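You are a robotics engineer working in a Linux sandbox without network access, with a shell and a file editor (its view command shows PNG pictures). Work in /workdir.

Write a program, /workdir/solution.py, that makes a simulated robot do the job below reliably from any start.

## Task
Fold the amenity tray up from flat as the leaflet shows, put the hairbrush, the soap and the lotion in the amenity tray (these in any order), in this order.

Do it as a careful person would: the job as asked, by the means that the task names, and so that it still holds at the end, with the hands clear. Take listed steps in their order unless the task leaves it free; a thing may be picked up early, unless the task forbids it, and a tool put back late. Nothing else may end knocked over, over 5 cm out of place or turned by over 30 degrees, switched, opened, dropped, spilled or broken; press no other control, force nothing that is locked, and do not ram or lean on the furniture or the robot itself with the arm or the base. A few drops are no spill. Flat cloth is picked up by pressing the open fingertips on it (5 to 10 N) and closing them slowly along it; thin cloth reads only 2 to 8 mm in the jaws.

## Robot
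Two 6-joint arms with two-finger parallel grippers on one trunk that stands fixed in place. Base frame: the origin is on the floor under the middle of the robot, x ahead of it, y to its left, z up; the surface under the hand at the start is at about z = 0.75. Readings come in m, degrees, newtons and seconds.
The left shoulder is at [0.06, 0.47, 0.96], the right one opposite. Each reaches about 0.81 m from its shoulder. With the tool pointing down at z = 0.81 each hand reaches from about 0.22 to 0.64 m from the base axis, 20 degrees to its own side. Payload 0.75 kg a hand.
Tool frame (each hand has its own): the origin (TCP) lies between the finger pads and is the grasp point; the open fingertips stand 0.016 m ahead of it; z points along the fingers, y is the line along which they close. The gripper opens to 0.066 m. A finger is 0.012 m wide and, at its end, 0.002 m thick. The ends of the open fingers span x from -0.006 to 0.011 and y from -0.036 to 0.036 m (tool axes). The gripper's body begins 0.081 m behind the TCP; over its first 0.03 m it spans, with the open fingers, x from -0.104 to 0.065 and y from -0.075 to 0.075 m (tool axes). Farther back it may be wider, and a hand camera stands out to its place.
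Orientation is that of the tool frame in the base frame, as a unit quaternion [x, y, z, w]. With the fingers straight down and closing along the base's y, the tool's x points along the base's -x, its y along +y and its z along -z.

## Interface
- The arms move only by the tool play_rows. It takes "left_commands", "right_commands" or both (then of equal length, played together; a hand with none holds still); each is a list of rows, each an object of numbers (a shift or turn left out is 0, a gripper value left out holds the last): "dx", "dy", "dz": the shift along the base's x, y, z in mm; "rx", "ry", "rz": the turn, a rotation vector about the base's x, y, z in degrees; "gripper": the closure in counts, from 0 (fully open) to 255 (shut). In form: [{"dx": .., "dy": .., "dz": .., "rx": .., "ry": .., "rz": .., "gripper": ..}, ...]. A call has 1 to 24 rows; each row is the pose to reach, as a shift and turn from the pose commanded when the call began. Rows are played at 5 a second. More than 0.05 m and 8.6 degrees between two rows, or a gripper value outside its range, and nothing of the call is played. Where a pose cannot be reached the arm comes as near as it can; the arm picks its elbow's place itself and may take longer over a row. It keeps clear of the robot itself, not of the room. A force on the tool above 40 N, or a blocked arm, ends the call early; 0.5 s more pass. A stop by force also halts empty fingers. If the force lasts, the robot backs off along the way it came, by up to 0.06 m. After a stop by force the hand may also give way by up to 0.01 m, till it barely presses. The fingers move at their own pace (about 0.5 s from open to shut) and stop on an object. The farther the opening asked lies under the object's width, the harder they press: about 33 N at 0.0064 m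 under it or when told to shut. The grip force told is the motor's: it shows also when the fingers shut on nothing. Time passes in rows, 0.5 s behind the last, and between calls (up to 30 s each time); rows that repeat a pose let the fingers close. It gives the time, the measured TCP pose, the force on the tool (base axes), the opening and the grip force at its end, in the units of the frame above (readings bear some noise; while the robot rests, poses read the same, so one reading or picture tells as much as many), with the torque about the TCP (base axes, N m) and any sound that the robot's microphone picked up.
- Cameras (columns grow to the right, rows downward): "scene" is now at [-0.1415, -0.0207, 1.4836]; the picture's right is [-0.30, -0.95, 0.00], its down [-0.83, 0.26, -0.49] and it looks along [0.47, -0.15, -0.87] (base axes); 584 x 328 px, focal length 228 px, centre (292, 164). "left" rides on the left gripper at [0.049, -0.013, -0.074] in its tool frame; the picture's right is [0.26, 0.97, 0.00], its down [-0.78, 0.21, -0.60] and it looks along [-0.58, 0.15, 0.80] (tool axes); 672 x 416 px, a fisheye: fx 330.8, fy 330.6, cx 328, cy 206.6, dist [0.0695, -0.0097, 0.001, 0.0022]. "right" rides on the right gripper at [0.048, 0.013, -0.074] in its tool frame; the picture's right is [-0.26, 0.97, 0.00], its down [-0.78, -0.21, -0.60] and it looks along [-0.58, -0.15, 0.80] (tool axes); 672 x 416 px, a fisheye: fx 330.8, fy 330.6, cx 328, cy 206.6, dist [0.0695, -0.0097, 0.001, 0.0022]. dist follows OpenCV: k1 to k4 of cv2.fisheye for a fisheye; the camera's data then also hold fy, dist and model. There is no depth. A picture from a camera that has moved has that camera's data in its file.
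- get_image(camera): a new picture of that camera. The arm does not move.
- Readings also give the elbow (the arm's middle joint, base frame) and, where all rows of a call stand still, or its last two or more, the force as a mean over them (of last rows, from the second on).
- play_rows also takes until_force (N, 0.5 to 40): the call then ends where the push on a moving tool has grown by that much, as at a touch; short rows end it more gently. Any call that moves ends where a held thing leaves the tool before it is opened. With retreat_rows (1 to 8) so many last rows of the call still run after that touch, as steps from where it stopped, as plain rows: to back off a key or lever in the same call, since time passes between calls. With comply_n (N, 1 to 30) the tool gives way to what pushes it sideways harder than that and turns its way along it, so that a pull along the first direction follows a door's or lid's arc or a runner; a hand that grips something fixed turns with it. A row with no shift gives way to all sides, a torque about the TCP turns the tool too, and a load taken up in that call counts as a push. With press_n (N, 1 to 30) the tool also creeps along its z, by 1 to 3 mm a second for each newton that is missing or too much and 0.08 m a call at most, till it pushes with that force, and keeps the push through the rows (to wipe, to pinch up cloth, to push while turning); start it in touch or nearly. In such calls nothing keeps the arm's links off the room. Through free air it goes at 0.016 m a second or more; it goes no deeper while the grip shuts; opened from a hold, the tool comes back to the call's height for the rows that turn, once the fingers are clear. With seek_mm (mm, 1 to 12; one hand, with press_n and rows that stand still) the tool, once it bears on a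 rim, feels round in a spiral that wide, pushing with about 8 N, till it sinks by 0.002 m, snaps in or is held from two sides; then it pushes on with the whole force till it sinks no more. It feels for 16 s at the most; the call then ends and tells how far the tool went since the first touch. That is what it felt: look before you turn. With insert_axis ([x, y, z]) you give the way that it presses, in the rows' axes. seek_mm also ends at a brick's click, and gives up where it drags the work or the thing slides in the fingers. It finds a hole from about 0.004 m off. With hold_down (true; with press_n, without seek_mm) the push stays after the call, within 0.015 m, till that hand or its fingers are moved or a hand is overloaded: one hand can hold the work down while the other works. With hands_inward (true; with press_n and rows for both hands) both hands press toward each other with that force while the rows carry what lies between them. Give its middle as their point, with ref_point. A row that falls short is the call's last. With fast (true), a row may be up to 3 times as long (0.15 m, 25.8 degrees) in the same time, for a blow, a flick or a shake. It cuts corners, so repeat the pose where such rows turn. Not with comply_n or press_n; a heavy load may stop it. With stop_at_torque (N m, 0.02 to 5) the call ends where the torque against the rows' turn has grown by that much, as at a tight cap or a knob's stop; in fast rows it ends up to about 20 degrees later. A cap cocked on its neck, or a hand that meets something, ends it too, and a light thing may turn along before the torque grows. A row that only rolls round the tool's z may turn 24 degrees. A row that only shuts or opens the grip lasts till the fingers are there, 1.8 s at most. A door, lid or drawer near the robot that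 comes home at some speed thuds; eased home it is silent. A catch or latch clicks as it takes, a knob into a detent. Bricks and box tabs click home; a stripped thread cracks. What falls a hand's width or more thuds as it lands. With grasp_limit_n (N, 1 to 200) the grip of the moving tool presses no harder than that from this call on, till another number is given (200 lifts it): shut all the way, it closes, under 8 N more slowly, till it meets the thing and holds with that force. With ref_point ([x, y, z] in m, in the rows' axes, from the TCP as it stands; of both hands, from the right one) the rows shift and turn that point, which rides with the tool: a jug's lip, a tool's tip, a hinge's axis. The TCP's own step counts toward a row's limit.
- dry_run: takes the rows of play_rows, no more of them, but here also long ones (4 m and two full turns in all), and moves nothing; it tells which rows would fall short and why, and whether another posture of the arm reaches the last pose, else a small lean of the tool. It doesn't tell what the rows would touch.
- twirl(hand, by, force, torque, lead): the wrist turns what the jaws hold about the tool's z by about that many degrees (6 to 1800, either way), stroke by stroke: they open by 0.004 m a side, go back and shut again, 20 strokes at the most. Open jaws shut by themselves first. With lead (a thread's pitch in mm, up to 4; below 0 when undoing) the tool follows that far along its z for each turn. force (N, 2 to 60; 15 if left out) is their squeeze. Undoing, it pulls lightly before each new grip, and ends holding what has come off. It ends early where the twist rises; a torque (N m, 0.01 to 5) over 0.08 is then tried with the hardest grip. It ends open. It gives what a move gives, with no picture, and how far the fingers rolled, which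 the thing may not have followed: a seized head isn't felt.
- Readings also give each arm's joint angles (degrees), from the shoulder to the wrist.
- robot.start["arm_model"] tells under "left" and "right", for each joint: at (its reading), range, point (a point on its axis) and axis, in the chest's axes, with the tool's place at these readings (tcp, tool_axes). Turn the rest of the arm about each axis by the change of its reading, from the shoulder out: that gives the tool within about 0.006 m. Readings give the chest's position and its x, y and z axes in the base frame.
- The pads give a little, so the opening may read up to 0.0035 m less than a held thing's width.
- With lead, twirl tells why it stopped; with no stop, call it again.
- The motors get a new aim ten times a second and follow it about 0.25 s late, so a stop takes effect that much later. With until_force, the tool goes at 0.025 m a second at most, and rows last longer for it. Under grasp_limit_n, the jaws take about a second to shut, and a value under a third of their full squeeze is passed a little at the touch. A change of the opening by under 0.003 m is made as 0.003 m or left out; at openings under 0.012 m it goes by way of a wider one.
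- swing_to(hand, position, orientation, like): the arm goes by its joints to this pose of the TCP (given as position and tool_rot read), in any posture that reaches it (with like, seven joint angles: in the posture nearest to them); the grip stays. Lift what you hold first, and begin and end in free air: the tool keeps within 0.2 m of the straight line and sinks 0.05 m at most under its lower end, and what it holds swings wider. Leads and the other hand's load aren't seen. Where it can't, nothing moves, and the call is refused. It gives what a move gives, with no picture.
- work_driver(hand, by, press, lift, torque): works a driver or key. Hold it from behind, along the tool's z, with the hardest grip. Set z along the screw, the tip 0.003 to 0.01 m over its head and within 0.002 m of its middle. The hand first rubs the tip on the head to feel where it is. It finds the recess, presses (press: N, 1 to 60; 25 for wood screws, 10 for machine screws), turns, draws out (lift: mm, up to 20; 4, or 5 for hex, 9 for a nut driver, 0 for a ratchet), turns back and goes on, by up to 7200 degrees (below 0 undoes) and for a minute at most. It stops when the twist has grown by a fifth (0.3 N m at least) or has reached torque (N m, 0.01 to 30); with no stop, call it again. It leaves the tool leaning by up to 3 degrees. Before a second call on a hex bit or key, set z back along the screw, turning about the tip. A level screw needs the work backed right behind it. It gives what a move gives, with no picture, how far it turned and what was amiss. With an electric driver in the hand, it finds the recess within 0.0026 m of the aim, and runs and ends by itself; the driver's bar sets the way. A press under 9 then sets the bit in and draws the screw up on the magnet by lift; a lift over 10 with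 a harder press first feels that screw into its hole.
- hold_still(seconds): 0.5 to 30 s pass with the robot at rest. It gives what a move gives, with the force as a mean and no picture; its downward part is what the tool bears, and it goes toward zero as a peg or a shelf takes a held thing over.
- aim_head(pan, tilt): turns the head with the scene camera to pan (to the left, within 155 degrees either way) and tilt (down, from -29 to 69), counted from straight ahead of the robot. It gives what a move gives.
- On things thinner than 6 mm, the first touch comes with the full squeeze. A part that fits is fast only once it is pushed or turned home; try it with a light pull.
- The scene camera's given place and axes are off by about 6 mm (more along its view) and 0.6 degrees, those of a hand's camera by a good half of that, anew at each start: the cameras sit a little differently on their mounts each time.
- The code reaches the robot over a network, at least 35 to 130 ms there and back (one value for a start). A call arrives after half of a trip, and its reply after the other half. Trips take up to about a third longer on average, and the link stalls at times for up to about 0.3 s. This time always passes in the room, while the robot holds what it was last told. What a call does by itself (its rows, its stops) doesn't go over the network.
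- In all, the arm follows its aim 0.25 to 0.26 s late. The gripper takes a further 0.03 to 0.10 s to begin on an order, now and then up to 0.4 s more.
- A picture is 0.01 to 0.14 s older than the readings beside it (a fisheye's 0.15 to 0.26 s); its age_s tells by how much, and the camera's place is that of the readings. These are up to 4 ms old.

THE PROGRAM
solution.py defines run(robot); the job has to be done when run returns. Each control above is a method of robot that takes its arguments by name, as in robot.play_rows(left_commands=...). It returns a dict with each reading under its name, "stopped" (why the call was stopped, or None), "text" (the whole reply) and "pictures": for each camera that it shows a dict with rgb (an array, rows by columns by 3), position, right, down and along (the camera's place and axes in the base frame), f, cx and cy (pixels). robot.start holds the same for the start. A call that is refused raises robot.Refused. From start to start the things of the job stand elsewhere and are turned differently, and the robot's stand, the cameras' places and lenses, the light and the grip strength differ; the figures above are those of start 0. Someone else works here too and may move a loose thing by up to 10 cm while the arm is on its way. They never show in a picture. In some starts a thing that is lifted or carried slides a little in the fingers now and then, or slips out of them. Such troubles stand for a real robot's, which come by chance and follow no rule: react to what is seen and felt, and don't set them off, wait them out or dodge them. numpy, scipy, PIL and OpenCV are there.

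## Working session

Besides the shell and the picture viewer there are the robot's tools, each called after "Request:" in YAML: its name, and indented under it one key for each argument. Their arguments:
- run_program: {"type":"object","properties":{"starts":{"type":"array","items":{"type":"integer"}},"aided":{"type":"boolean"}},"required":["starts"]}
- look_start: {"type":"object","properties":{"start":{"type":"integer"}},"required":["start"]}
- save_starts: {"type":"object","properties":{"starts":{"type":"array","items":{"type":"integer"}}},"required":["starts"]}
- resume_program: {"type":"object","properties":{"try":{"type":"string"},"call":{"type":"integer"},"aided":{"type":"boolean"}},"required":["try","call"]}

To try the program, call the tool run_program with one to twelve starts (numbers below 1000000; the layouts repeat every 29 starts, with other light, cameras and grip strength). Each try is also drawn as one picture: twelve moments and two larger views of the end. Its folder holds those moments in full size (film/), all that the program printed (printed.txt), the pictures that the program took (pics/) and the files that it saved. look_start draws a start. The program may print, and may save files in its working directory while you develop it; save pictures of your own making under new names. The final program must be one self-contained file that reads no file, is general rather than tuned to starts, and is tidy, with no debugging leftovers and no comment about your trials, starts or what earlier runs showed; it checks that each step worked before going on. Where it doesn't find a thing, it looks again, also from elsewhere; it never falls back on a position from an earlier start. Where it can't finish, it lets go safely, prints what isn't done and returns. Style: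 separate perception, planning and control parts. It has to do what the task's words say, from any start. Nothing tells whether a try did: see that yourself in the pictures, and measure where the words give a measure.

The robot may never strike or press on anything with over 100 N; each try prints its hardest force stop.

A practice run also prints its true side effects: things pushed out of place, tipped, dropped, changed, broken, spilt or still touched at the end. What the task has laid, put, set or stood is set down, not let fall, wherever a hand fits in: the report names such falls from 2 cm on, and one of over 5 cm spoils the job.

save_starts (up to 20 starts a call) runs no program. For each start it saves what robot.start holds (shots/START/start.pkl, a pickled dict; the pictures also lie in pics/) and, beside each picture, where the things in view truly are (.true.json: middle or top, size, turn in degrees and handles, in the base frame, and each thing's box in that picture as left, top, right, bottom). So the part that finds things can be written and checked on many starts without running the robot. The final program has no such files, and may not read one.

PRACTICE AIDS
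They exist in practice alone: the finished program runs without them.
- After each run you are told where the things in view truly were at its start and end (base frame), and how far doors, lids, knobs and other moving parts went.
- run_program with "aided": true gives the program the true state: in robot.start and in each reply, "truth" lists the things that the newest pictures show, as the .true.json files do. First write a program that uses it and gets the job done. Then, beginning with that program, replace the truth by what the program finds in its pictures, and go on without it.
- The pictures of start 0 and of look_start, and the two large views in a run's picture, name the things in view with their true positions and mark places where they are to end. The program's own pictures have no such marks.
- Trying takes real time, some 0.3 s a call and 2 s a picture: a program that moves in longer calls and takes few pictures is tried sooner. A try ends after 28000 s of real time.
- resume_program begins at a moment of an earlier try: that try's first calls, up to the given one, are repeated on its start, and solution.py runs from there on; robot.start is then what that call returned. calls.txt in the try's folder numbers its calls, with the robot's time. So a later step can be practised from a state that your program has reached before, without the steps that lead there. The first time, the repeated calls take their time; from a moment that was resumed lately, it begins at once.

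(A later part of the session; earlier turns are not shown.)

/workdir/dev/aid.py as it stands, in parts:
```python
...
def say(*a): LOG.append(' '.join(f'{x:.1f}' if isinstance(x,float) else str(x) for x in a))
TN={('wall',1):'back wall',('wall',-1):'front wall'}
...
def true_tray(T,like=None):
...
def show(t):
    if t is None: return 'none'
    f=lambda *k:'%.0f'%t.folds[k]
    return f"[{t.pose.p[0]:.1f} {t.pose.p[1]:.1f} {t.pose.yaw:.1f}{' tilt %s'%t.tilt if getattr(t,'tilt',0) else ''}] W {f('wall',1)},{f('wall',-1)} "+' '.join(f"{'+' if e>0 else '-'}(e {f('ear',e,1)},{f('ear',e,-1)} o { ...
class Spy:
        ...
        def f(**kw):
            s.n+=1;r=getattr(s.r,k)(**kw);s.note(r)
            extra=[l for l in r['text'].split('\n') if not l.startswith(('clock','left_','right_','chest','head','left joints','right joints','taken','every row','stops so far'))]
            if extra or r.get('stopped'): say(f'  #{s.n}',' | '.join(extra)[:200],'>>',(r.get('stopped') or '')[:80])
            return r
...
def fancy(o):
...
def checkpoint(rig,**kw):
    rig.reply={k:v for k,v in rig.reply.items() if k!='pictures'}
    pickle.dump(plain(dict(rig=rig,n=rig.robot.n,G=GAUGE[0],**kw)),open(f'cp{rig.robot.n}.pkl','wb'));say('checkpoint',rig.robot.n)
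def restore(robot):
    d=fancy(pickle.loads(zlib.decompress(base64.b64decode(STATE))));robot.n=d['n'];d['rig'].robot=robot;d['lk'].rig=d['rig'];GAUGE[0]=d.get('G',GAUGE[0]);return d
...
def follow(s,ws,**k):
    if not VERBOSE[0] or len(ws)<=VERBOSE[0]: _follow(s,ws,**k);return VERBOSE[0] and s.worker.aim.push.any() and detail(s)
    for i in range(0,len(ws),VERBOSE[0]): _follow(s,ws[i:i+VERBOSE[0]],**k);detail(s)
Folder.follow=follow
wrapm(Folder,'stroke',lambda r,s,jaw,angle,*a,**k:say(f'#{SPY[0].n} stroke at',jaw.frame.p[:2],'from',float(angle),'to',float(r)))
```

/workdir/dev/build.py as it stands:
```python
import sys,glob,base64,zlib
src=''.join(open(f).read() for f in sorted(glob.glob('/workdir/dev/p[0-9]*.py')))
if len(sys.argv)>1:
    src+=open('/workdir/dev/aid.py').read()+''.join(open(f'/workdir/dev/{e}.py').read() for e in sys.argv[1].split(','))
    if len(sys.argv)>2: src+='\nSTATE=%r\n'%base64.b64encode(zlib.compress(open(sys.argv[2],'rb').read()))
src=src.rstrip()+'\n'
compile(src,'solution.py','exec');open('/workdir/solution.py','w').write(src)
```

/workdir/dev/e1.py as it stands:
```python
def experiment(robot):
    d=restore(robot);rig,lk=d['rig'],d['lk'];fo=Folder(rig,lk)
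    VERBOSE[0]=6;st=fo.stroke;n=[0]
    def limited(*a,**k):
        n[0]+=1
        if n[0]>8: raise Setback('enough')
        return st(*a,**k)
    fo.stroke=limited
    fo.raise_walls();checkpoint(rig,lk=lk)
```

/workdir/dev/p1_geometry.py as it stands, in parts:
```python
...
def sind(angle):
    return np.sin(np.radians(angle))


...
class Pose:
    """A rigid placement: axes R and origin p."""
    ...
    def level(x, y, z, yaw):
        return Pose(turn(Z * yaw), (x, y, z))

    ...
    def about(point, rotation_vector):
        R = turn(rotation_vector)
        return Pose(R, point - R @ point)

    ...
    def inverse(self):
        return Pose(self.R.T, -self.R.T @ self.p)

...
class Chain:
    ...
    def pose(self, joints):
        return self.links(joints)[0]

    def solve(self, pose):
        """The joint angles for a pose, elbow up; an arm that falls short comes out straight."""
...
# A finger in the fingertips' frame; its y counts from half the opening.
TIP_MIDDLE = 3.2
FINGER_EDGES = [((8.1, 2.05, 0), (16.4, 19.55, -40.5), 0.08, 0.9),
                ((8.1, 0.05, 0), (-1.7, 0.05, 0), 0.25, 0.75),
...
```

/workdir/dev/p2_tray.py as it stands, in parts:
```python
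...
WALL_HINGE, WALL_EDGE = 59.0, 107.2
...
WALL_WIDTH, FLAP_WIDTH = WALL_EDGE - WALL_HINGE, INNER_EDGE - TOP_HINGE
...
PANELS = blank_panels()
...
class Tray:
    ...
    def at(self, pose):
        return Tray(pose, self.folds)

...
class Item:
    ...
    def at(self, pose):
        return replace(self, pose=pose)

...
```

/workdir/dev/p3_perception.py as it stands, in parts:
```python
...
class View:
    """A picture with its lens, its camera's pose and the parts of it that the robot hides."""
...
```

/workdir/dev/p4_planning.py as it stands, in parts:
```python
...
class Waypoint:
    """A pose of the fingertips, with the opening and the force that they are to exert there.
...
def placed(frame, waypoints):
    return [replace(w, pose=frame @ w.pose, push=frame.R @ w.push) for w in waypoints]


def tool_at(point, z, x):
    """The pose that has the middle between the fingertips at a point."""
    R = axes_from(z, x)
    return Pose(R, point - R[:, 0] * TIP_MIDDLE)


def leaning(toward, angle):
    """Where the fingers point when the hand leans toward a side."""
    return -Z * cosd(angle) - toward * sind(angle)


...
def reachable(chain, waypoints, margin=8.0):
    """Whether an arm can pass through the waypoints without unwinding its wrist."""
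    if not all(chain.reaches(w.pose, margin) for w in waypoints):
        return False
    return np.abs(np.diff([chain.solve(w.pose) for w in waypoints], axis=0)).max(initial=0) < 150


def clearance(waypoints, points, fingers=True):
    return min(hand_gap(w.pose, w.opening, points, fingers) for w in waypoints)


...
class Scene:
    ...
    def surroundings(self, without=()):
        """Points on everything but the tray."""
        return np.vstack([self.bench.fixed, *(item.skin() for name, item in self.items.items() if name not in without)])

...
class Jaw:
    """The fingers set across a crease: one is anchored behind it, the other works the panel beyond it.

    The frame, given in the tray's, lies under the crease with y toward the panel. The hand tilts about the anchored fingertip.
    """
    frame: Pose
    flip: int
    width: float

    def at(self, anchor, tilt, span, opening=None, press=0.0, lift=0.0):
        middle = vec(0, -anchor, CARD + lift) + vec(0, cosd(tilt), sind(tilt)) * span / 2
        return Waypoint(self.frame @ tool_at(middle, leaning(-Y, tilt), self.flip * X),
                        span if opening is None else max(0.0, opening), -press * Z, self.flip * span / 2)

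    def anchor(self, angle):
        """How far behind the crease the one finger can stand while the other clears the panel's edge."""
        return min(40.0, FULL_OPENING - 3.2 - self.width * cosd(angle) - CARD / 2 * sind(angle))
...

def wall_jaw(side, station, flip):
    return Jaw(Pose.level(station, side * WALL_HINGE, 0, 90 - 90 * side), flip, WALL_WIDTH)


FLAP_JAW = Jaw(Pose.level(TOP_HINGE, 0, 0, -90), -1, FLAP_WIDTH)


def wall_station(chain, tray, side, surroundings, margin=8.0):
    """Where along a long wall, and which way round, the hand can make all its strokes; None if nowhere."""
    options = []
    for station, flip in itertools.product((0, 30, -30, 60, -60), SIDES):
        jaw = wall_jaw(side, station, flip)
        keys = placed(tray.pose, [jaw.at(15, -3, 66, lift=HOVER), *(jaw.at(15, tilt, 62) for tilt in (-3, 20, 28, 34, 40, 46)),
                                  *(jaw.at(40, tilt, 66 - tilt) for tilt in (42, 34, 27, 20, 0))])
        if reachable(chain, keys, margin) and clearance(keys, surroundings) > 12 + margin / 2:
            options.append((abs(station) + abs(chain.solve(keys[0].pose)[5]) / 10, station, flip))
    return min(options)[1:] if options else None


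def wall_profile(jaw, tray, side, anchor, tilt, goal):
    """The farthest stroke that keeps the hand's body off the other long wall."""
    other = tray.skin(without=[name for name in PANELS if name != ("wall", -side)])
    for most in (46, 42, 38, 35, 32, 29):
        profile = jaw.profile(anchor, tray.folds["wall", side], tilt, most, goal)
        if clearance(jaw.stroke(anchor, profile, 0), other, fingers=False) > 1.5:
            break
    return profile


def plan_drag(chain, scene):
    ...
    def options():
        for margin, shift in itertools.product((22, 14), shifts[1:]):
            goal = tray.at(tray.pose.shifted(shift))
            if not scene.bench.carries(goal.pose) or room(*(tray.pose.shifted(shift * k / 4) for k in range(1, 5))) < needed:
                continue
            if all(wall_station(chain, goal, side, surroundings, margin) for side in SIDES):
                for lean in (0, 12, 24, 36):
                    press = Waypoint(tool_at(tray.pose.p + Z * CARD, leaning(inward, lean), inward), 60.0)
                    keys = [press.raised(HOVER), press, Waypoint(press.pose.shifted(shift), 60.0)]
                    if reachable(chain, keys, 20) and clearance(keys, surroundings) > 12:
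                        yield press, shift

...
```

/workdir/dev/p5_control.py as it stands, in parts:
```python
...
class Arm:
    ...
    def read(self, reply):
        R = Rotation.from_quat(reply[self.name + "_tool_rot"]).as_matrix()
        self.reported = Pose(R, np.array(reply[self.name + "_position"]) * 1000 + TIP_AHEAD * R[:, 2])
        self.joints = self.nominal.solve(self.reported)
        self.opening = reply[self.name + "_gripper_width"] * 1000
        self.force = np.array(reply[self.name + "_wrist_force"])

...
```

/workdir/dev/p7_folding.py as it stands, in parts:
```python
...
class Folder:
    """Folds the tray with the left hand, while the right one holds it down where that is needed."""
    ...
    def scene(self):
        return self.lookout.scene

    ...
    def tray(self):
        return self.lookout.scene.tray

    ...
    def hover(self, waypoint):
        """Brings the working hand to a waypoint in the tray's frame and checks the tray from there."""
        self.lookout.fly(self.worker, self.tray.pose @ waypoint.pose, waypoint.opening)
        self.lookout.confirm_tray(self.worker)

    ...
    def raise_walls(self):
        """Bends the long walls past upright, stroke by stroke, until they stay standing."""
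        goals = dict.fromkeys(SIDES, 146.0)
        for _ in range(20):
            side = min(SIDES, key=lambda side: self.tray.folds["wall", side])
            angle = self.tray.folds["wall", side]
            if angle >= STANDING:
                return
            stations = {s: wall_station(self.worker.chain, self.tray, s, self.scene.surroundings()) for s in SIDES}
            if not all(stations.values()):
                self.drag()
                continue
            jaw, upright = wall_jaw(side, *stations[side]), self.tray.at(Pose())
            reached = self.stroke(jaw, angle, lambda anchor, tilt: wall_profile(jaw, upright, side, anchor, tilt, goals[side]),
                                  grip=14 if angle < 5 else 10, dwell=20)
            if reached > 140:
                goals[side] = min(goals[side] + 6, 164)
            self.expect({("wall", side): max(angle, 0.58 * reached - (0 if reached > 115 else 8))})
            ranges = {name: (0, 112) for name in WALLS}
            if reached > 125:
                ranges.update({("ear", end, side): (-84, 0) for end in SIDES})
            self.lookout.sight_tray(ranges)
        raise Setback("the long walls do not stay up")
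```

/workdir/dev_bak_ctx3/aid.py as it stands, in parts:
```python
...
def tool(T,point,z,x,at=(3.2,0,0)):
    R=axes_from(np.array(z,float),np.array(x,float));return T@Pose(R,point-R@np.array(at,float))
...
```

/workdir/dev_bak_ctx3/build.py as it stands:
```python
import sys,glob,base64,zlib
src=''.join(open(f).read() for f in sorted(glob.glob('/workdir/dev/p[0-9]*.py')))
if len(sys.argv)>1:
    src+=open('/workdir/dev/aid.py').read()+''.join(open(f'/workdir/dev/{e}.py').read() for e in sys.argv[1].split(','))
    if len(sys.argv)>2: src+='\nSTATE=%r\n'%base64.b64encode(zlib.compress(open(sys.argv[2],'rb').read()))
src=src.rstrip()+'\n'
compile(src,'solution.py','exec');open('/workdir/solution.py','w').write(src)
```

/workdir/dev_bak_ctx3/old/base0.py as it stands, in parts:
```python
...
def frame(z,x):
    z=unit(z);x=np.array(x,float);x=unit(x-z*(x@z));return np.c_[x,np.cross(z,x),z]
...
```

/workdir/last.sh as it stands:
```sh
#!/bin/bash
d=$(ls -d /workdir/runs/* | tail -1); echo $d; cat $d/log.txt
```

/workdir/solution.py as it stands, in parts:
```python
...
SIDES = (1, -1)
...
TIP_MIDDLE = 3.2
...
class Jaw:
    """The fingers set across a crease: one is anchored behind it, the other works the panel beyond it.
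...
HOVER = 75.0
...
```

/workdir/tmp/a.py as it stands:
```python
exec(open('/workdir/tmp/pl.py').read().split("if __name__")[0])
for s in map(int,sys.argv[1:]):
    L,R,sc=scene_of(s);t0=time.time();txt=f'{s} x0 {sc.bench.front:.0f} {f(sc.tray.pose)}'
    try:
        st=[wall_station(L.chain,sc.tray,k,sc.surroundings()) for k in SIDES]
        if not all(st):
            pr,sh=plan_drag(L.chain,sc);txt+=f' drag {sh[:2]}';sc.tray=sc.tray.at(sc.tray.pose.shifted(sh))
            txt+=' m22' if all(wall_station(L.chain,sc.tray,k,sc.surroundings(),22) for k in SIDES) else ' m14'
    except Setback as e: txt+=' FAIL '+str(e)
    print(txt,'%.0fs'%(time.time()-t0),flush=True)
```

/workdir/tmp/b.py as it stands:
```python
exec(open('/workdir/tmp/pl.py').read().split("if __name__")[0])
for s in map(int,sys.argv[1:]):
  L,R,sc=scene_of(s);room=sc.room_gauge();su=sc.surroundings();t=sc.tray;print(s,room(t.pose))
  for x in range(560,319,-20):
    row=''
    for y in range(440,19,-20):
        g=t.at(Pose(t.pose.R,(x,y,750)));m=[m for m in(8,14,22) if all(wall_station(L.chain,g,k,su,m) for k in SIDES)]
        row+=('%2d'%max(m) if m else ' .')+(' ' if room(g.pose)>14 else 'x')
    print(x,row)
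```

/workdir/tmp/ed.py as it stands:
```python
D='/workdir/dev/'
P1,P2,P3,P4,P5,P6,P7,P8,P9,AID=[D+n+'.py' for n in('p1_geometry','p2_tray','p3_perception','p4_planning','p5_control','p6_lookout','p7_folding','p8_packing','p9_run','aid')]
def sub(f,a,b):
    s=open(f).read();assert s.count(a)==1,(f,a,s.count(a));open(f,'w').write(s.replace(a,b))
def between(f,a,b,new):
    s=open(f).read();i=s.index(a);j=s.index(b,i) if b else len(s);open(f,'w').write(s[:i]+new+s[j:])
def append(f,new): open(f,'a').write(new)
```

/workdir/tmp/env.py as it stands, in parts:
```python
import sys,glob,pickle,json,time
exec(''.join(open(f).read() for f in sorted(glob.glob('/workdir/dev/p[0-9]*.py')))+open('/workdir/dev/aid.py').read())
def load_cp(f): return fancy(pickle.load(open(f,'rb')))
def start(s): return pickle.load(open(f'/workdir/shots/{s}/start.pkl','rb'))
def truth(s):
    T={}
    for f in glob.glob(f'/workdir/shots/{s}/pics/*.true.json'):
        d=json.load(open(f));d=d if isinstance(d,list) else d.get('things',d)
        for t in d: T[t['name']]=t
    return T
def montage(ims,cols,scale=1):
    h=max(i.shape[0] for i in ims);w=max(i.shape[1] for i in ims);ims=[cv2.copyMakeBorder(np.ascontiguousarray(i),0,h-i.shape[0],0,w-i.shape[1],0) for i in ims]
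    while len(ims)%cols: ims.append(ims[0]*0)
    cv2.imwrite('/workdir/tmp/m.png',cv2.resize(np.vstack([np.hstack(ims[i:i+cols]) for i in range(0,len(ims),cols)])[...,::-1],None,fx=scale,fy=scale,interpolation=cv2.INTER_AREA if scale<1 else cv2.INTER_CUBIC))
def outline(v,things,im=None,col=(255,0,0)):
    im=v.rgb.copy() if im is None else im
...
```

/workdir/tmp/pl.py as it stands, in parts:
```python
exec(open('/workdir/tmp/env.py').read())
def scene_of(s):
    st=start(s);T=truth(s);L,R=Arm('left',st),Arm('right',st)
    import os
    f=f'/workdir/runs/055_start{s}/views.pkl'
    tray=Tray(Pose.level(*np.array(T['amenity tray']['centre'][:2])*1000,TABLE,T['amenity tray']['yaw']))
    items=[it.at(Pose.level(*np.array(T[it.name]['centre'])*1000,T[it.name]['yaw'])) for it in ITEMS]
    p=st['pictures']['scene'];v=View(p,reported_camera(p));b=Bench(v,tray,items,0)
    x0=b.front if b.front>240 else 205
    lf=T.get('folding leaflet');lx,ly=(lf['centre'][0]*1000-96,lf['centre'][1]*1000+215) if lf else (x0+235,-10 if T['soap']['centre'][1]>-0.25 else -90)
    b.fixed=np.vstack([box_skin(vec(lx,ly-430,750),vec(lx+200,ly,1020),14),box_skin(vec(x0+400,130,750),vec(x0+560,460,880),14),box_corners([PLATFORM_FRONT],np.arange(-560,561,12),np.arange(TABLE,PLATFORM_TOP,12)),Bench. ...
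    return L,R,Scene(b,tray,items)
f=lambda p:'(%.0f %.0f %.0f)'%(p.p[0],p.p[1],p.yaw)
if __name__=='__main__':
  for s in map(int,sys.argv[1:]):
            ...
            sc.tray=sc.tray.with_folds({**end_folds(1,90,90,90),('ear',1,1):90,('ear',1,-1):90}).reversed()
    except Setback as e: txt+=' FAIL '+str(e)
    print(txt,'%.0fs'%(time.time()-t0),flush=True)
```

```bash
cd /workdir && cat > tmp/e.py <<'EOF'
exec(open('/workdir/tmp/ed.py').read())
sub(P4,'''The hand tilts about the anchored fingertip.
    """
    frame: Pose
    flip: int
    width: float
''','''The hand tilts about the anchored fingertip;
    it may also lean along the crease, on the fingertips' corners.
    """
    frame: Pose
    flip: int
    width: float
    lean: float = 0.0
''')
sub(P4,'''        return Waypoint(self.frame @ tool_at(middle, leaning(-Y, tilt), self.flip * X),
''','''        corner = Pose.about(X * (TIP_MIDDLE - TIP_HALF_WIDTH * np.sign(self.lean)), Y * self.lean)
        return Waypoint(self.frame @ tool_at(middle, leaning(-Y, tilt), self.flip * X) @ corner,
''')
sub(P1,"TIP_MIDDLE = 3.2\n","TIP_MIDDLE, TIP_HALF_WIDTH = 3.2, 4.9\n")
between(P4,"def wall_jaw(","FLAP_JAW =","")
between(P4,"def wall_station(","def wall_profile",'''def wall_jaw(chain, tray, side, surroundings, margin=8.0):
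    """How the hand can be set on a long wall so that it can make all its strokes; None if it cannot."""
    for wanted, lean in ((margin + 14, 0), (margin + 14, 10), (margin, 0), (margin, 10), (margin, 17)):
        options = []
        for station, flip, sign in itertools.product((0, 30, -30, 60, -60), SIDES, SIDES if lean else [0]):
            jaw = Jaw(Pose.level(station, side * WALL_HINGE, 0, 90 - 90 * side), flip, WALL_WIDTH, sign * lean)
            keys = placed(tray.pose, [jaw.at(15, -3, 66, lift=HOVER), *(jaw.at(15, tilt, 62) for tilt in (-3, 20, 28, 34, 40, 46)),
                                      *(jaw.at(40, tilt, 66 - tilt) for tilt in (42, 34, 27, 20, 0))])
            if reachable(chain, keys, wanted) and clearance(keys, surroundings) > 12 + margin / 2:
                options.append((abs(station) + abs(chain.solve(keys[0].pose)[5]) / 10, jaw))
        if options:
            return min(options, key=lambda option: option[0])[1]
    return None


''')
sub(P4,"if all(wall_station(chain, goal","if all(wall_jaw(chain, goal")
sub(P7,'''            stations = {s: wall_station(self.worker.chain, self.tray, s, self.scene.surroundings()) for s in SIDES}
            if not all(stations.values()):''','''            jaws = {s: wall_jaw(self.worker.chain, self.tray, s, self.scene.surroundings()) for s in SIDES}
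            if not all(jaws.values()):''')
sub(P7,"jaw, upright = wall_jaw(side, *stations[side]), self.tray.at(Pose())","jaw, upright = jaws[side], self.tray.at(Pose())")
sub(AID,"jaw.frame.p[:2],'from'","jaw.frame.p[:2],jaw.lean,'from'")
EOF
python3 tmp/e.py; sed -i 's/wall_station/wall_jaw/g' tmp/a.py tmp/b.py tmp/pl.py; sed -i "s/^    except Setback/        txt+=str([(int(j.frame.p[0]),j.lean) for k in SIDES for j in [wall_jaw(L.chain,sc.tray,k,sc.surroundings())]])\n    except Setback/" tmp/a.py; (python3 tmp/a.py $(seq 0 14) > tmp/o1 &  python3 tmp/a.py $(seq 15 28) > tmp/o2; wait); cat tmp/o1 tmp/o2
```

```text
0 x0 292 (470 234 -136)[(30, 10), (30, 17)] 0s
1 x0 277 (473 91 79) drag [-80.  20.] m22[(60, 0), (30, 0)] 5s
2 x0 217 (399 109 -56)[(0, 0), (0, 0)] 0s
3 x0 283 (457 166 156)[(0, 0), (30, 0)] 0s
4 x0 230 (341 205 -141)[(0, 10), (0, 0)] 0s
5 x0 221 (326 117 -100) drag [60.  0.] m22[(0, 0), (-60, -10)] 2s
6 x0 239 (439 111 -41)[(-30, 0), (0, 0)] 0s
7 x0 382 (505 67 96) drag [-60.  40.] m22[(30, 10), (60, 0)] 3s
8 x0 211 (350 288 -91) drag [40.  0.] m22[(30, 0), (0, 0)] 4s
9 x0 342 (525 177 -84) drag [-60.   0.] m22[(-30, 0), (-60, 0)] 1s
10 x0 273 (435 53 86) drag [-40.  40.] m22[(60, 10), (60, 0)] 1s
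11 x0 218 (324 33 -127) drag [  0. 100.] m22[(0, 17), (-60, 0)] 3s
12 x0 339 (489 83 -82) drag [-40.  20.] m22[(-60, 0), (-30, 10)] 2s
13 x0 335 (521 185 14)[(-60, -17), (-60, 0)] 0s
14 x0 381 (557 207 -120) drag [-80. 140.] m22[(0, 10), (30, 10)] 8s
15 x0 334 (552 193 84) drag [-100.   20.] m22[(30, 0), (0, 0)] 8s
16 x0 219 (399 246 67)[(0, 0), (0, 10)] 0s
17 x0 211 (396 113 65) drag [-20.  40.] m22[(60, 10), (-60, 0)] 1s
18 x0 347 (529 222 -86) drag [-40.  40.] m22[(0, 0), (-30, 0)] 2s
19 x0 322 (511 139 82) drag [-80.  40.] m22[(30, 0), (0, 0)] 5s
20 x0 367 (487 126 -75)[(-30, -10), (-60, -10)] 0s
21 x0 330 (550 228 22) drag [-40.  20.] m22[(-60, 0), (-30, 0)] 2s
22 x0 216 (337 13 85) drag [ 60. 100.] m22[(60, -10), (0, 0)] 2s
23 x0 206 (445 144 -90) drag [-40.   0.] m22[(0, 0), (-60, 0)] 1s
24 x0 296 (463 127 79) drag [-40.  40.] m22[(30, 0), (0, 0)] 3s
25 x0 318 (543 230 -110) drag [-100.   60.] m22[(0, 10), (0, 0)] 6s
26 x0 211 (353 73 38) drag [ 40. 120.] m22[(-30, -10), (0, 10)] 4s
27 x0 215 (310 128 117) drag [40. 20.] m22[(-60, 0), (0, 0)] 3s
28 x0 280 (442 222 82)[(60, -10), (0, 0)] 0s
```

```bash
cd /workdir && sed -i 's/n\[0\]>8/n[0]>11/; s/VERBOSE\[0\]=6/VERBOSE[0]=8/' dev/e1.py && python3 dev/build.py e1 runs/058_start0/cp83.pkl
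```

```text
(no output)
```

Request:
resume_program:
  try: "runs/058_start0"
  call: 83
  aided: true

```text
start 0: the program ran to its end; ended at 400 s after 101 calls; force stops 0; side effects: none; picture: runs/063_start0/film.png
truly, at the start (base frame, m): amenity tray middle [0.47, 0.234, 0.751], turned -136.0 degrees; hairbrush middle [0.452, -0.265, 0.768], turned 112.0 degrees; amenity tray inside top [0.473, 0.231, 0.753], turned -136.0 degrees; soap middle [0.39, -0.333, 0.769], turned 112.0 degrees; lotion middle [0.357, -0.25, 0.795], turned 112.0 degrees; amenity tray right front ear middle [0.327, 0.208, 0.751], turned to 0.0 degrees (shut 90.0, open 0.0); amenity tray right outer wall middle [0.382, 0.148, 0.751], turned to 0.0 degrees (shut 90.0, open 0.0); amenity tray right wall top middle [0.363, 0.129, 0.751], turned to -0.0 degrees (shut 90.0, open 0.0); amenity tray right inner wall middle [0.344, 0.111, 0.751], turned to -0.0 degrees (shut 90.0, open 0.0); amenity tray front wall middle [0.412, 0.293, 0.751], turned to -0.0 degrees (shut 90.0, open 0.0); amenity tray right back ear middle [0.441, 0.091, 0.751], turned to -0.0 degrees (shut 90.0, open 0.0); amenity tray back wall middle [0.528, 0.174, 0.751], turned to -0.0 degrees (shut 90.0, open 0.0); toiletries board middle [0.408, -0.283, 0.754], turned 112.0 degrees; amenity tray left front ear middle [0.499, 0.377, 0.751], turned to -0.0 degrees (shut 90.0, open 0.0); amenity tray left outer wall middle [0.558, 0.319, 0.751], turned to 0.0 degrees (shut 90.0, open 0.0); folding leaflet middle [0.635, -0.217, 0.883], turned -89.0 degrees
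truly, at the end (base frame, m): amenity tray middle [0.004, 0.62, 0.009], turned 171.0 degrees; hairbrush middle [0.452, -0.265, 0.768], turned 112.0 degrees; soap middle [0.39, -0.333, 0.769], turned 112.0 degrees; lotion middle [0.357, -0.25, 0.795], turned 112.0 degrees; teaspoon middle [0.335, -0.56, 0.757], turned -82.0 degrees; surface spray bottle trigger middle [0.57, -0.545, 0.93], turned to -0.0 degrees (shut 0.0, open 20.0); toiletries board middle [0.408, -0.283, 0.754], turned 112.0 degrees; coaster middle [0.335, -0.695, 0.753], turned -90.0 degrees; sponge middle [0.425, -0.68, 0.766]; surface spray bottle middle [0.6, -0.54, 0.862], turned 10.0 degrees
truly, parts that move: amenity tray right front ear turns from 90 (shut) to 0 (open) degrees: 0 at the start, 0 to 0 on the way, 0 at the end; amenity tray right outer wall turns from 90 (shut) to 0 (open) degrees: 0 at the start, -7 to 0.2 on the way, -7 at the end; amenity tray right wall top turns from 90 (shut) to 0 (open) degrees: -0 at the start, -1.6 to -0 on the way, -1.6 at the end; amenity tray right inner wall turns from 90 (shut) to 0 (open) degrees: -0 at the start, -0 to -0 on the way, -0 at the end; amenity tray front wall turns from 90 (shut) to 0 (open) degrees: -0 at the start, -0 to 21 on the way, 14 at the end; amenity tray right back ear turns from 90 (shut) to 0 (open) degrees: -0 at the start, -36.7 to 0.3 on the way, -36.7 at the end; amenity tray back wall turns from 90 (shut) to 0 (open) degrees: -0 at the start, -0 to 22.7 on the way, 6.9 at the end; amenity tray left front ear turns from 90 (shut) to 0 (open) degrees: -0 at the start, -0.9 to -0 on the way, -0.9 at the end
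```

```bash
cd /workdir && ./last.sh | cut -c1-190 | head -50
```

```text
/workdir/runs/063_start0
#86 confirm 0.000 err [-2.2 -0.2] -0.3
  #89 tip 0,79,2 e 0,3,1 F -2,8,32 w 62.2/63 G 0 W 0,0 slid 2,0 
  #90 tip 0,77,3 e 0,2,1 F -1,8,33 w 58.4/50 G 12 W 0,0 slid 2,0 
  #91 tip -0,76,11 e -0,0,1 F -1,3,25 w 57.3/46 G 13 W 21,0 slid 2,0 
  #92 tip -0,68,17 e -0,-3,-2 F -1,-1,19 w 44.7/43 G 0 W 12,0 slid 2,2 
  #93 tip -0,65,19 e -0,-2,-3 F -0,1,14 w 40.6/41 G 0 W 12,0 slid 2,2 
#94 stroke at [ 0. 59.] 0 from 0.0 to 58.4
#100 sight 0.000 err [-0.8 -0.3] -0.0 T [447.8 254.3 44.2] W 12,0 |  W 17,-1
#103 confirm 0.000 err [-0.9 -2.1] 0.8
  #106 tip 60,-76,2 e -0,-0,1 F 0,-0,26 w 63.4/63 G 2 W 12,0 slid 1,2 
  #107 tip 60,-75,2 e -0,0,1 F 1,-2,24 w 60.9/50 G 12 W 12,0 slid 1,2 
  #108 tip 60,-75,11 e -0,0,1 F 1,-4,23 w 59.4/48 G 11 W 12,23 slid 1,1 
  #109 tip 59,-66,17 e -1,3,-3 F 0,1,19 w 43.8/45 G 0 W 12,10 slid 1,-0 
  #110 tip 60,-63,20 e -0,1,-2 F 1,-0,19 w 43.5/43 G 0 W 12,10 slid 1,-0 
#111 stroke at [ 60. -59.] 0 from -1.4 to 59.2
  #160 the left upper arm leant on something, up to 4 N >> 
  #162 heard: thud >> 
#184 !! sight_tray the tray is not to be seen
#184 !! sight_tray the tray is not to be seen
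#184 !! sight_tray the tray is not to be seen
#184 !! sight_tray the tray is not to be seen
#184 !! sight_tray the tray is not to be seen
#184 !! sight_tray the tray is not to be seen
#184 !! sight_tray the tray is not to be seen
#184 !! sight_tray the tray is not to be seen
1608, in sight_tray
    return self.sight_tray(ranges)
           ~~~~~~~~~~~~~~~^^^^^^^^
  File "solution.py", line 1812, in g
    try: r=f(*a,**k)
           ~^^^^^^^^
  File "solution.py", line 1608, in sight_tray
    return self.sight_tray(ranges)
           ~~~~~~~~~~~~~~~^^^^^^^^
  File "solution.py", line 1812, in g
    try: r=f(*a,**k)
           ~^^^^^^^^
  File "solution.py", line 1608, in sight_tray
    return self.sight_tray(ranges)
           ~~~~~~~~~~~~~~~^^^^^^^^
  File "solution.py", line 1812, in g
    try: r=f(*a,**k)
           ~^^^^^^^^
  File "solution.py", line 1608, in sight_tray
    return self.sight_tray(ranges)
           ~~~~~~~~~~~~~~~^^^^^^^^
  File "solution.py", line 1812, in g
    try: r=f(*a,**k)
           ~^^^^^^^^
```

```bash
cd /workdir && cat > tmp/vw.py <<'EOF'
exec(open('/workdir/tmp/env.py').read())
def load_views(d):
    V=pickle.load(open(d+'/views.pkl','rb'));out={};F=[]
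    for v in V:
        if 'fit' in v: F.append(v);continue
        rgb=cv2.imdecode(np.frombuffer(v['png'],np.uint8),1)[...,::-1];q=fancy(v['view'])
        w=View(dict(rgb=rgb,f=q['focal'][0],fy=q['focal'][1],cx=q['centre'][0],cy=q['centre'][1],model='fisheye' if q['fisheye'] is not None else '',dist=q['fisheye']),q['camera'])
        w.hidden=np.frombuffer(zlib.decompress(v['hidden']),np.uint8).reshape(rgb.shape[:2]).copy();w.truth=v['truth'];w.n=v['n'];w.cam=v['cam'];w.G=fancy(v['G']);w.tool=fancy(v['tool']);w.opening=v['opening'];out[v['n']]=w
    return out,[fancy(f) for f in F]
def label(im,s): im=np.ascontiguousarray(im);cv2.putText(im,s,(5,22),0,0.7,(255,255,0),2);return im
if __name__=='__main__':
    V,F=load_views(sys.argv[1]);lo,hi=int(sys.argv[2]),int(sys.argv[3]);ims=[]
    for n,v in V.items():
        if lo<=n<=hi:
            fs=[f for f in F if n in f['fit']];im=v.rgb.copy()
            if fs: im=outline(v,[min(fs,key=lambda f:f['wrong'])['result']],im)
            ims.append(label(im,f"{n} "+' '.join('%.2f'%f['wrong'] for f in fs)))
            print(n,v.cam,v.camera.p,show(true_tray(v.truth))[:90],[(f['result'].pose.p[:2],round(f['result'].pose.yaw)) for f in fs])
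    montage(ims,int(sys.argv[4]) if len(sys.argv)>4 else 3,float(sys.argv[5]) if len(sys.argv)>5 else 0.6)
EOF
python3 tmp/vw.py runs/063_start0 110 162 4 0.55 | cut -c1-220
```

```text
114 left [418.7 350.7 977.9] [459.8 386.6 105.9 tilt 58] W 10,12 +(e 0,0 o 0,0,nan) -(e 1,0 o 0,-0,-0) [(array([507. , 371.3]), 31), (array([575.6, 402.9]), 38)]
117 left [357.6 178.6 970.9] [317.8 242.3 -171.5 tilt 74] W 10,12 +(e 0,0 o 0,0,nan) -(e 1,0 o 0,-0,-0) [(array([507. , 371.3]), 31), (array([575.6, 402.9]), 38)]
120 left [513.4 482.4 978.5] [537.4 532.5 127.6 tilt 58] W 10,12 +(e 0,0 o 0,0,nan) -(e 1,0 o 0,-0,-0) [(array([566.1, 507.5]), 45), (array([635.6, 585.1]), 48)]
123 left [520.1 298.3 970.2] [458.2 344.0 -149.4 tilt 74] W 10,12 +(e 0,0 o 0,0,nan) -(e 1,0 o 0,-0,-0) [(array([566.1, 507.5]), 45), (array([635.6, 585.1]), 48)]
126 left [527.6 637.  970.1] [538.3 693.9 148.4 tilt 61] W 10,12 +(e 0,0 o 0,0,nan) -(e 1,0 o 0,-0,-0) [(array([597.7, 670.4]), 46), (array([633.9, 781.7]), 83)]
129 left [591.8 465.6 964.4] [522.1 491.0 -130.4 tilt 70] W 10,12 +(e 0,0 o 0,0,nan) -(e 1,0 o 0,-0,-0) [(array([597.7, 670.4]), 46), (array([633.9, 781.7]), 83)]
132 left [476.7 778.4 943.2] [478.3 842.2 168.2 tilt 69] W 10,12 +(e 0,0 o 0,0,nan) -(e 1,0 o 0,-0,-0) [(array([591.4, 854.7]), 77), (array([586.8, 952.5]), 106)]
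135 left [589.  635.2 945.5] [523.7 645.0 -111.4 tilt 62] W 10,12 +(e 0,0 o 0,0,nan) -(e 1,0 o 0,-0,-0) [(array([591.4, 854.7]), 77), (array([586.8, 952.5]), 106)]
138 left [420.2 898.5 926.9] [409.6 964.3 -177.2 tilt 73] W 10,12 +(e 0,0 o 0,0,nan) -(e 1,0 o 0,-0,-0) [(array([ 497. , 1009.9]), 103), (array([ 480.5, 1116.4]), 108)]
141 left [554.3 774.2 921.2] [498.2 775.9 -93.3 tilt 55] W 10,12 +(e 0,0 o 0,0,nan) -(e 1,0 o 0,-0,-0) [(array([ 497. , 1009.9]), 103), (array([ 480.5, 1116.4]), 108)]
144 left [290.3 987.8 941.7] [266.3 1053.5 -163.0 tilt 77] W 10,12 +(e 0,0 o 0,0,nan) -(e 1,0 o 0,-0,-0) [(array([ 404.4, 1137.5]), 107), (array([ 312.9, 1246. ]), 131)]
147 left [488.9 881.5 935.1] [437.7 874.5 -76.2 tilt 51] W 10,12 +(e 0,0 o 0,0,nan) -(e 1,0 o 0,-0,-0) [(array([ 404.4, 1137.5]), 107), (array([ 312.9, 1246. ]), 131)]
150 left [ 155.1 1054.1  918.3] [115.7 1116.2 -148.3 tilt 82] W 10,12 +(e 0,0 o 0,0,nan) -(e 1,0 o 0,-0,-0) [(array([ 247.7, 1235.4]), 119), (array([ 109.8, 1320.9]), 151)]
153 left [ 379.2 1006.1  916.7] [334.2 992.2 -58.0 tilt 48] W 10,12 +(e 0,0 o 0,0,nan) -(e 1,0 o 0,-0,-0) [(array([ 247.7, 1235.4]), 119), (array([ 109.8, 1320.9]), 151)]
156 left [ -15.8 1051.9  953.4] [-70.5 1103.5 -133.8 tilt 82] W 10,12 +(e 0,0 o 0,0,nan) -(e 1,0 o 0,-0,-0) [(array([  29.2, 1296.5]), 141), (array([ -72.8, 1311.5]), -167)]
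159 left [ 261.4 1061.3  948.9] [220.8 1037.3 -43.1 tilt 48] W 10,12 +(e 0,0 o 0,0,nan) -(e 1,0 o 0,-0,-0) [(array([  29.2, 1296.5]), 141), (array([ -72.8, 1311.5]), -167)]
```

View /workdir/tmp/m.png

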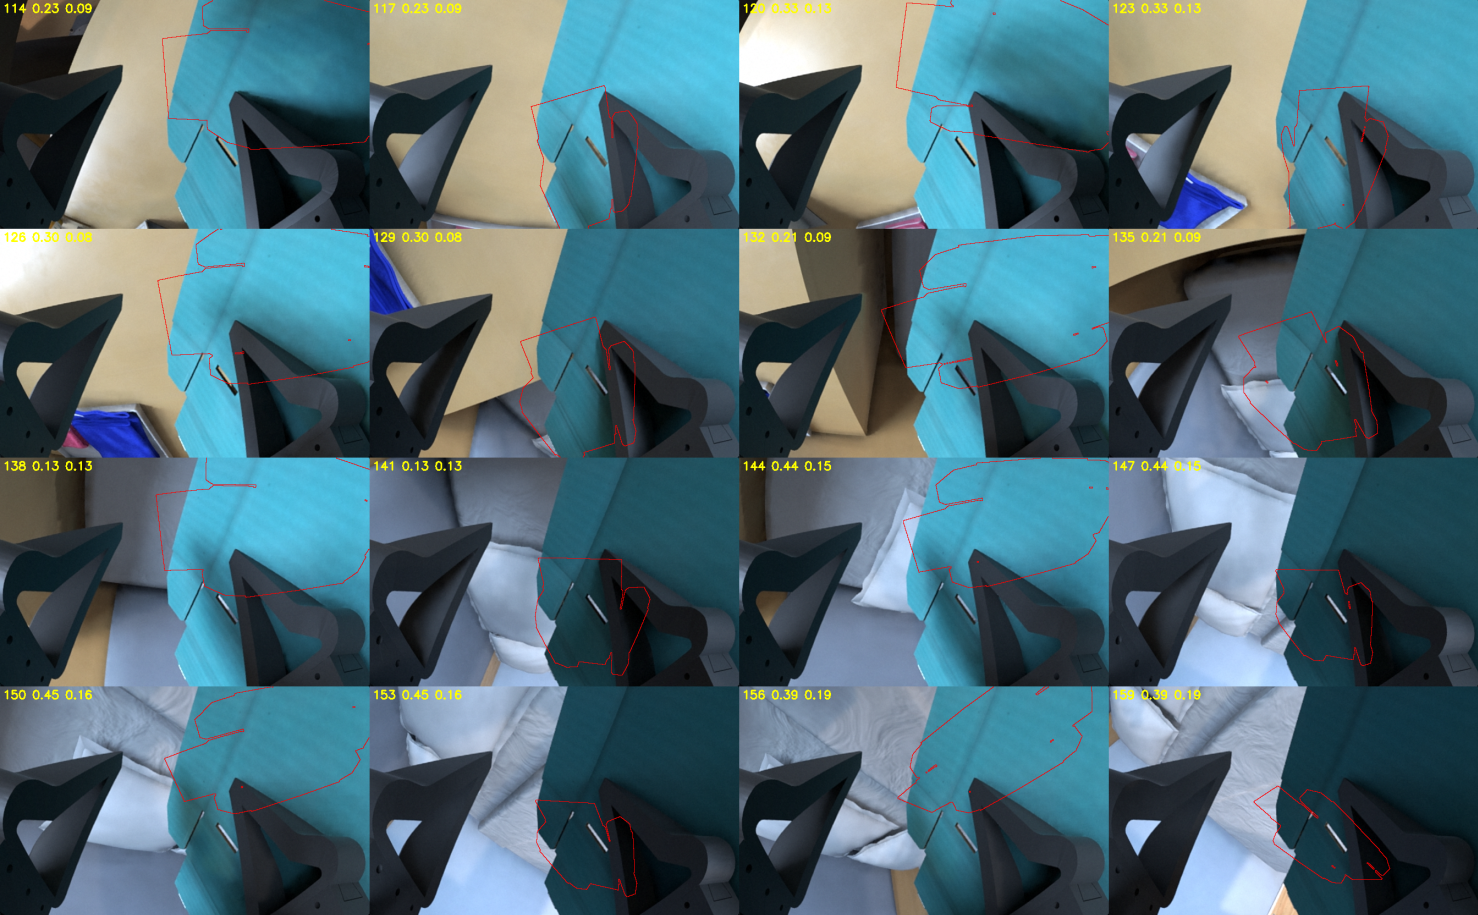

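```bash
cd /workdir && cat > tmp/a.py <<'EOF'
exec(open('/workdir/tmp/vw.py').read().split("if __name__")[0])
V,F=load_views('runs/063_start0');v=V[126]
T=v.truth
P={k:np.array(T[k]['pivot'] if 'pivot' in T[k] else T[k]['centre'])*1000 for k in T if 'amenity' in k}
for k in T:
    if 'amenity' in k: print(k,v.tool.inverse()(P[k]),v.tool.inverse()(np.array(T[k]['centre'])*1000),T[k].get('axis'))
# floor frame from pivots
A=[];B=[]
for k,n in TN.items():
    if k[0] in('wall','outer') and 'amenity tray '+n in T: A.append(PANELS[k].hinge);B.append(v.G(P['amenity tray '+n]))
A=np.array(A);B=np.array(B);R,_=Rotation.align_vectors(B-B.mean(0),A-A.mean(0));R=R.as_matrix();fr=Pose(R,B.mean(0)-R@A.mean(0));print(len(A),fr(A)-B)
for s in SIDES: print(fr.inverse()(v.tool((3.2,s*v.opening/2,0))))
print(fr.R.T@v.tool.R)
montage([V[126].rgb[100:330,330:600],V[120].rgb[100:330,330:600]],2,2.6)
EOF
python3 tmp/a.py
```

```text
Traceback (most recent call last):
  File "/workdir/tmp/a.py", line 4, in <module>
    P={k:np.array(T[k]['pivot'] if 'pivot' in T[k] else T[k]['centre'])*1000 for k in T if 'amenity' in k}
                                                        ~~~~^^^^^^^^^^
KeyError: 'centre'
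```

View /workdir/tmp/m.png

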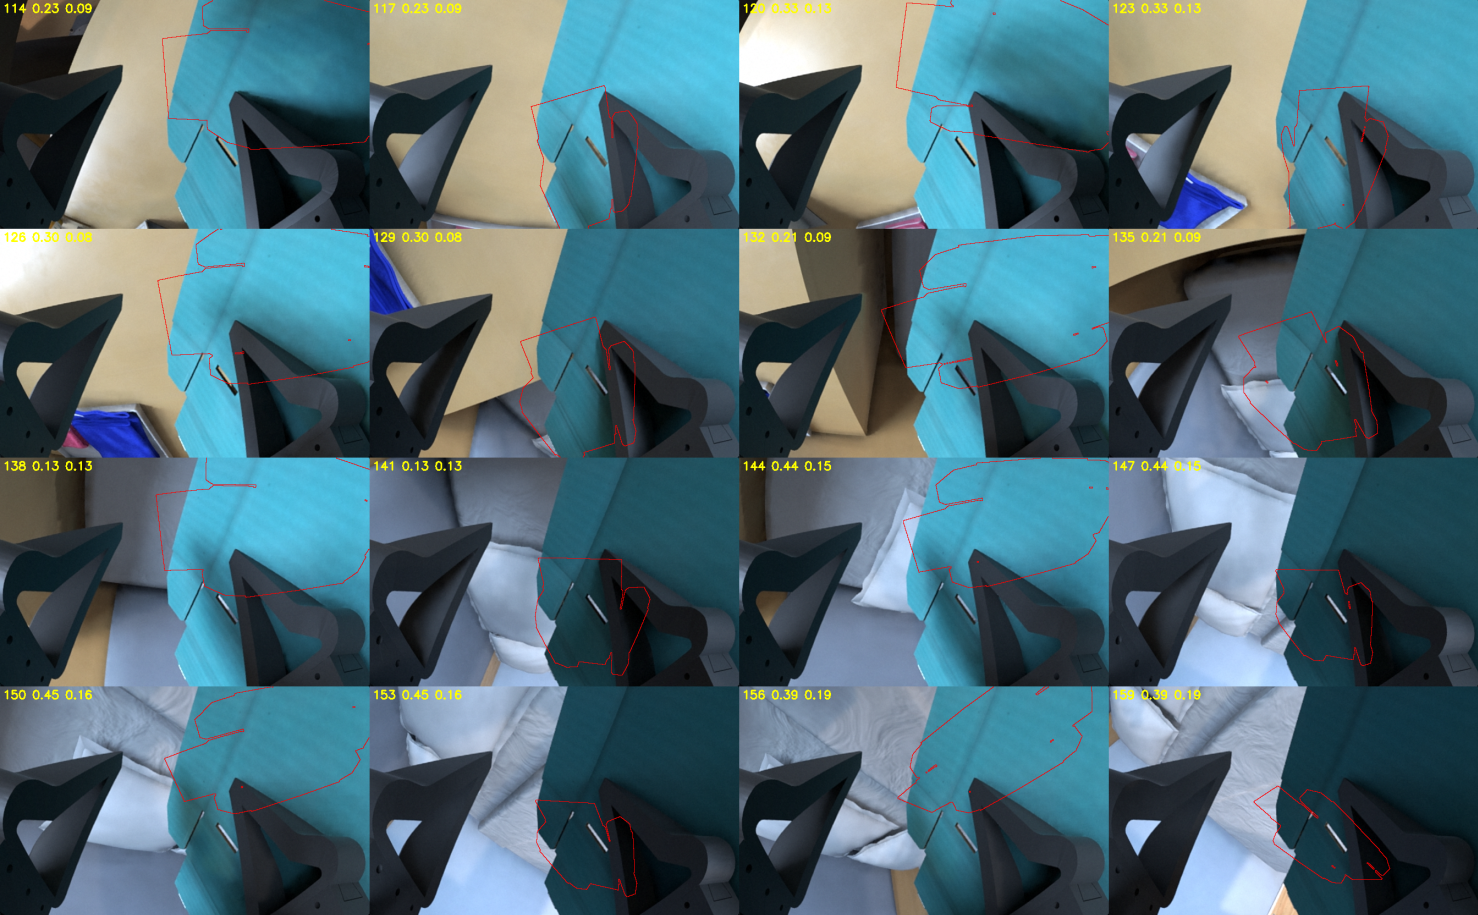

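```bash
cd /workdir && sed -i "s/^T=v.truth/T={k:t for k,t in v.truth.items() if 'centre' in t}/" tmp/a.py && python3 tmp/a.py
```

```text
amenity tray [ 63.6  48.8 -40.5] [ 63.6  48.8 -40.5] None
amenity tray left back ear [-29.6   9.1  35.3] [-55.5  10.   33.7] [-0.39, -0.5, -0.77]
amenity tray back wall [64.3 24.4 12.9] [65.2 10.6 33.2] [-0.86, 0.5, 0.11]
amenity tray left outer wall [-34.3  48.  -38.8] [-58.7  48.  -38.1] [-0.33, -0.37, -0.87]
amenity tray left wall top [-82.6  46.6 -38.3] [-85.7  47.2 -37.6] [-0.33, -0.37, -0.87]
amenity tray left inner wall [-89.3  47.  -38. ] [-112.8   46.5  -37.2] [-0.33, -0.37, -0.87]
amenity tray left front ear [ -33.2   77.7 -116.6] [ -58.2   77.  -113.9] [-0.24, -0.19, -0.95]
amenity tray front wall [ 62.9  73.2 -93.9] [  62.3   78.7 -117.5] [0.86, -0.5, -0.11]
amenity tray right back ear [160.2  10.8  32.3] [185.7  12.3  29.6] [0.39, 0.5, 0.77]
amenity tray right outer wall [161.4  49.7 -42.2] [185.8  49.7 -42.8] [0.33, 0.37, 0.87]
amenity tray right wall top [210.   49.7 -42.5] [213.7  49.9 -43.2] [0.33, 0.37, 0.87]
amenity tray right front ear [ 156.6   79.3 -119.5] [ 183.    79.3 -118. ] [0.24, 0.19, 0.95]
4 [[-0.4  0.  -0.2]
 [ 0.4 -0.   0.2]
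 [-0.4  0.1 -0.1]
 [ 0.4 -0.1  0.1]]
[-59.1  45.6   4.5]
[-59.3  73.1  64.4]
[[ 1.   0.  -0. ]
 [ 0.  -0.4  0.9]
 [-0.  -0.9 -0.4]]
```

```bash
cd /workdir && cat > dev/e2.py <<'EOF'
def experiment(robot):
    d=restore(robot);rig,lk=d['rig'],d['lk'];fo=Folder(rig,lk);L=rig.left
    jaw=Jaw(Pose.level(0,WALL_HINGE,0,0),wall_jaw(L.chain,fo.tray,1,fo.scene.surroundings()).flip,WALL_WIDTH);a=40
    def st(tag):
        t=true_tray(TRUTH,fo.tray.pose);say(f'#{robot.n}',tag,'z',t.z,'tilt',t.tilt,'A',fo.tray.pose.inverse()(L.pose((3.2,-jaw.flip*L.opening/2,0))),'F',L.force,'slid',(fo.tray.pose.inverse()@t.pose).p[:2]);return t.z>754
    fo.hover(jaw.at(a,0,66,lift=HOVER))
    for kind,N,t in(('B',20,46),('B',30,46),('B',30,25),('A',20,46),('A',20,46),('A',20,46),('A',26,46),('A',20,46)):
        fo.follow([jaw.at(a,0,44,lift=8)]);fo.follow([jaw.at(a,0,44),jaw.at(a,0,44,press=26)],stride=6);st('pressed')
        fo.follow([jaw.at(a,t,44,press=N)],stride=3);st(f'{kind} {N} {t}')
        if kind=='A': fo.follow([jaw.at(a,t,57,press=8),jaw.at(a,t,66,press=4),jaw.at(a,t,66,lift=15)])
        else: fo.follow([jaw.at(a,t,44,press=4),jaw.at(a,t,44,lift=15)])
        w=L.aim.opening
        if st('lifted'):
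            checkpoint(rig,lk=lk)
            for name,ws in(('flat',[jaw.at(a,0,w,lift=3),jaw.at(a,0,w)]),('back',[jaw.at(a,0,w,lift=3),jaw.at(a-w,-15,w,lift=w*sind(15)+1)]),('press',[jaw.at(a,0,w),jaw.at(a,0,w,press=15)])):
                fo.follow(ws,stride=6);st(name);fo.follow([jaw.at(a,0,w,lift=25)])
                if not st(' up'): break
            else: return
        fo.follow([jaw.at(a,0,44,lift=25)]);fo.scene.tray=fo.tray.at(true_tray(TRUTH,fo.tray.pose).pose)
EOF
python3 dev/build.py e2 runs/058_start0/cp83.pkl
```

```text
(no output)
```

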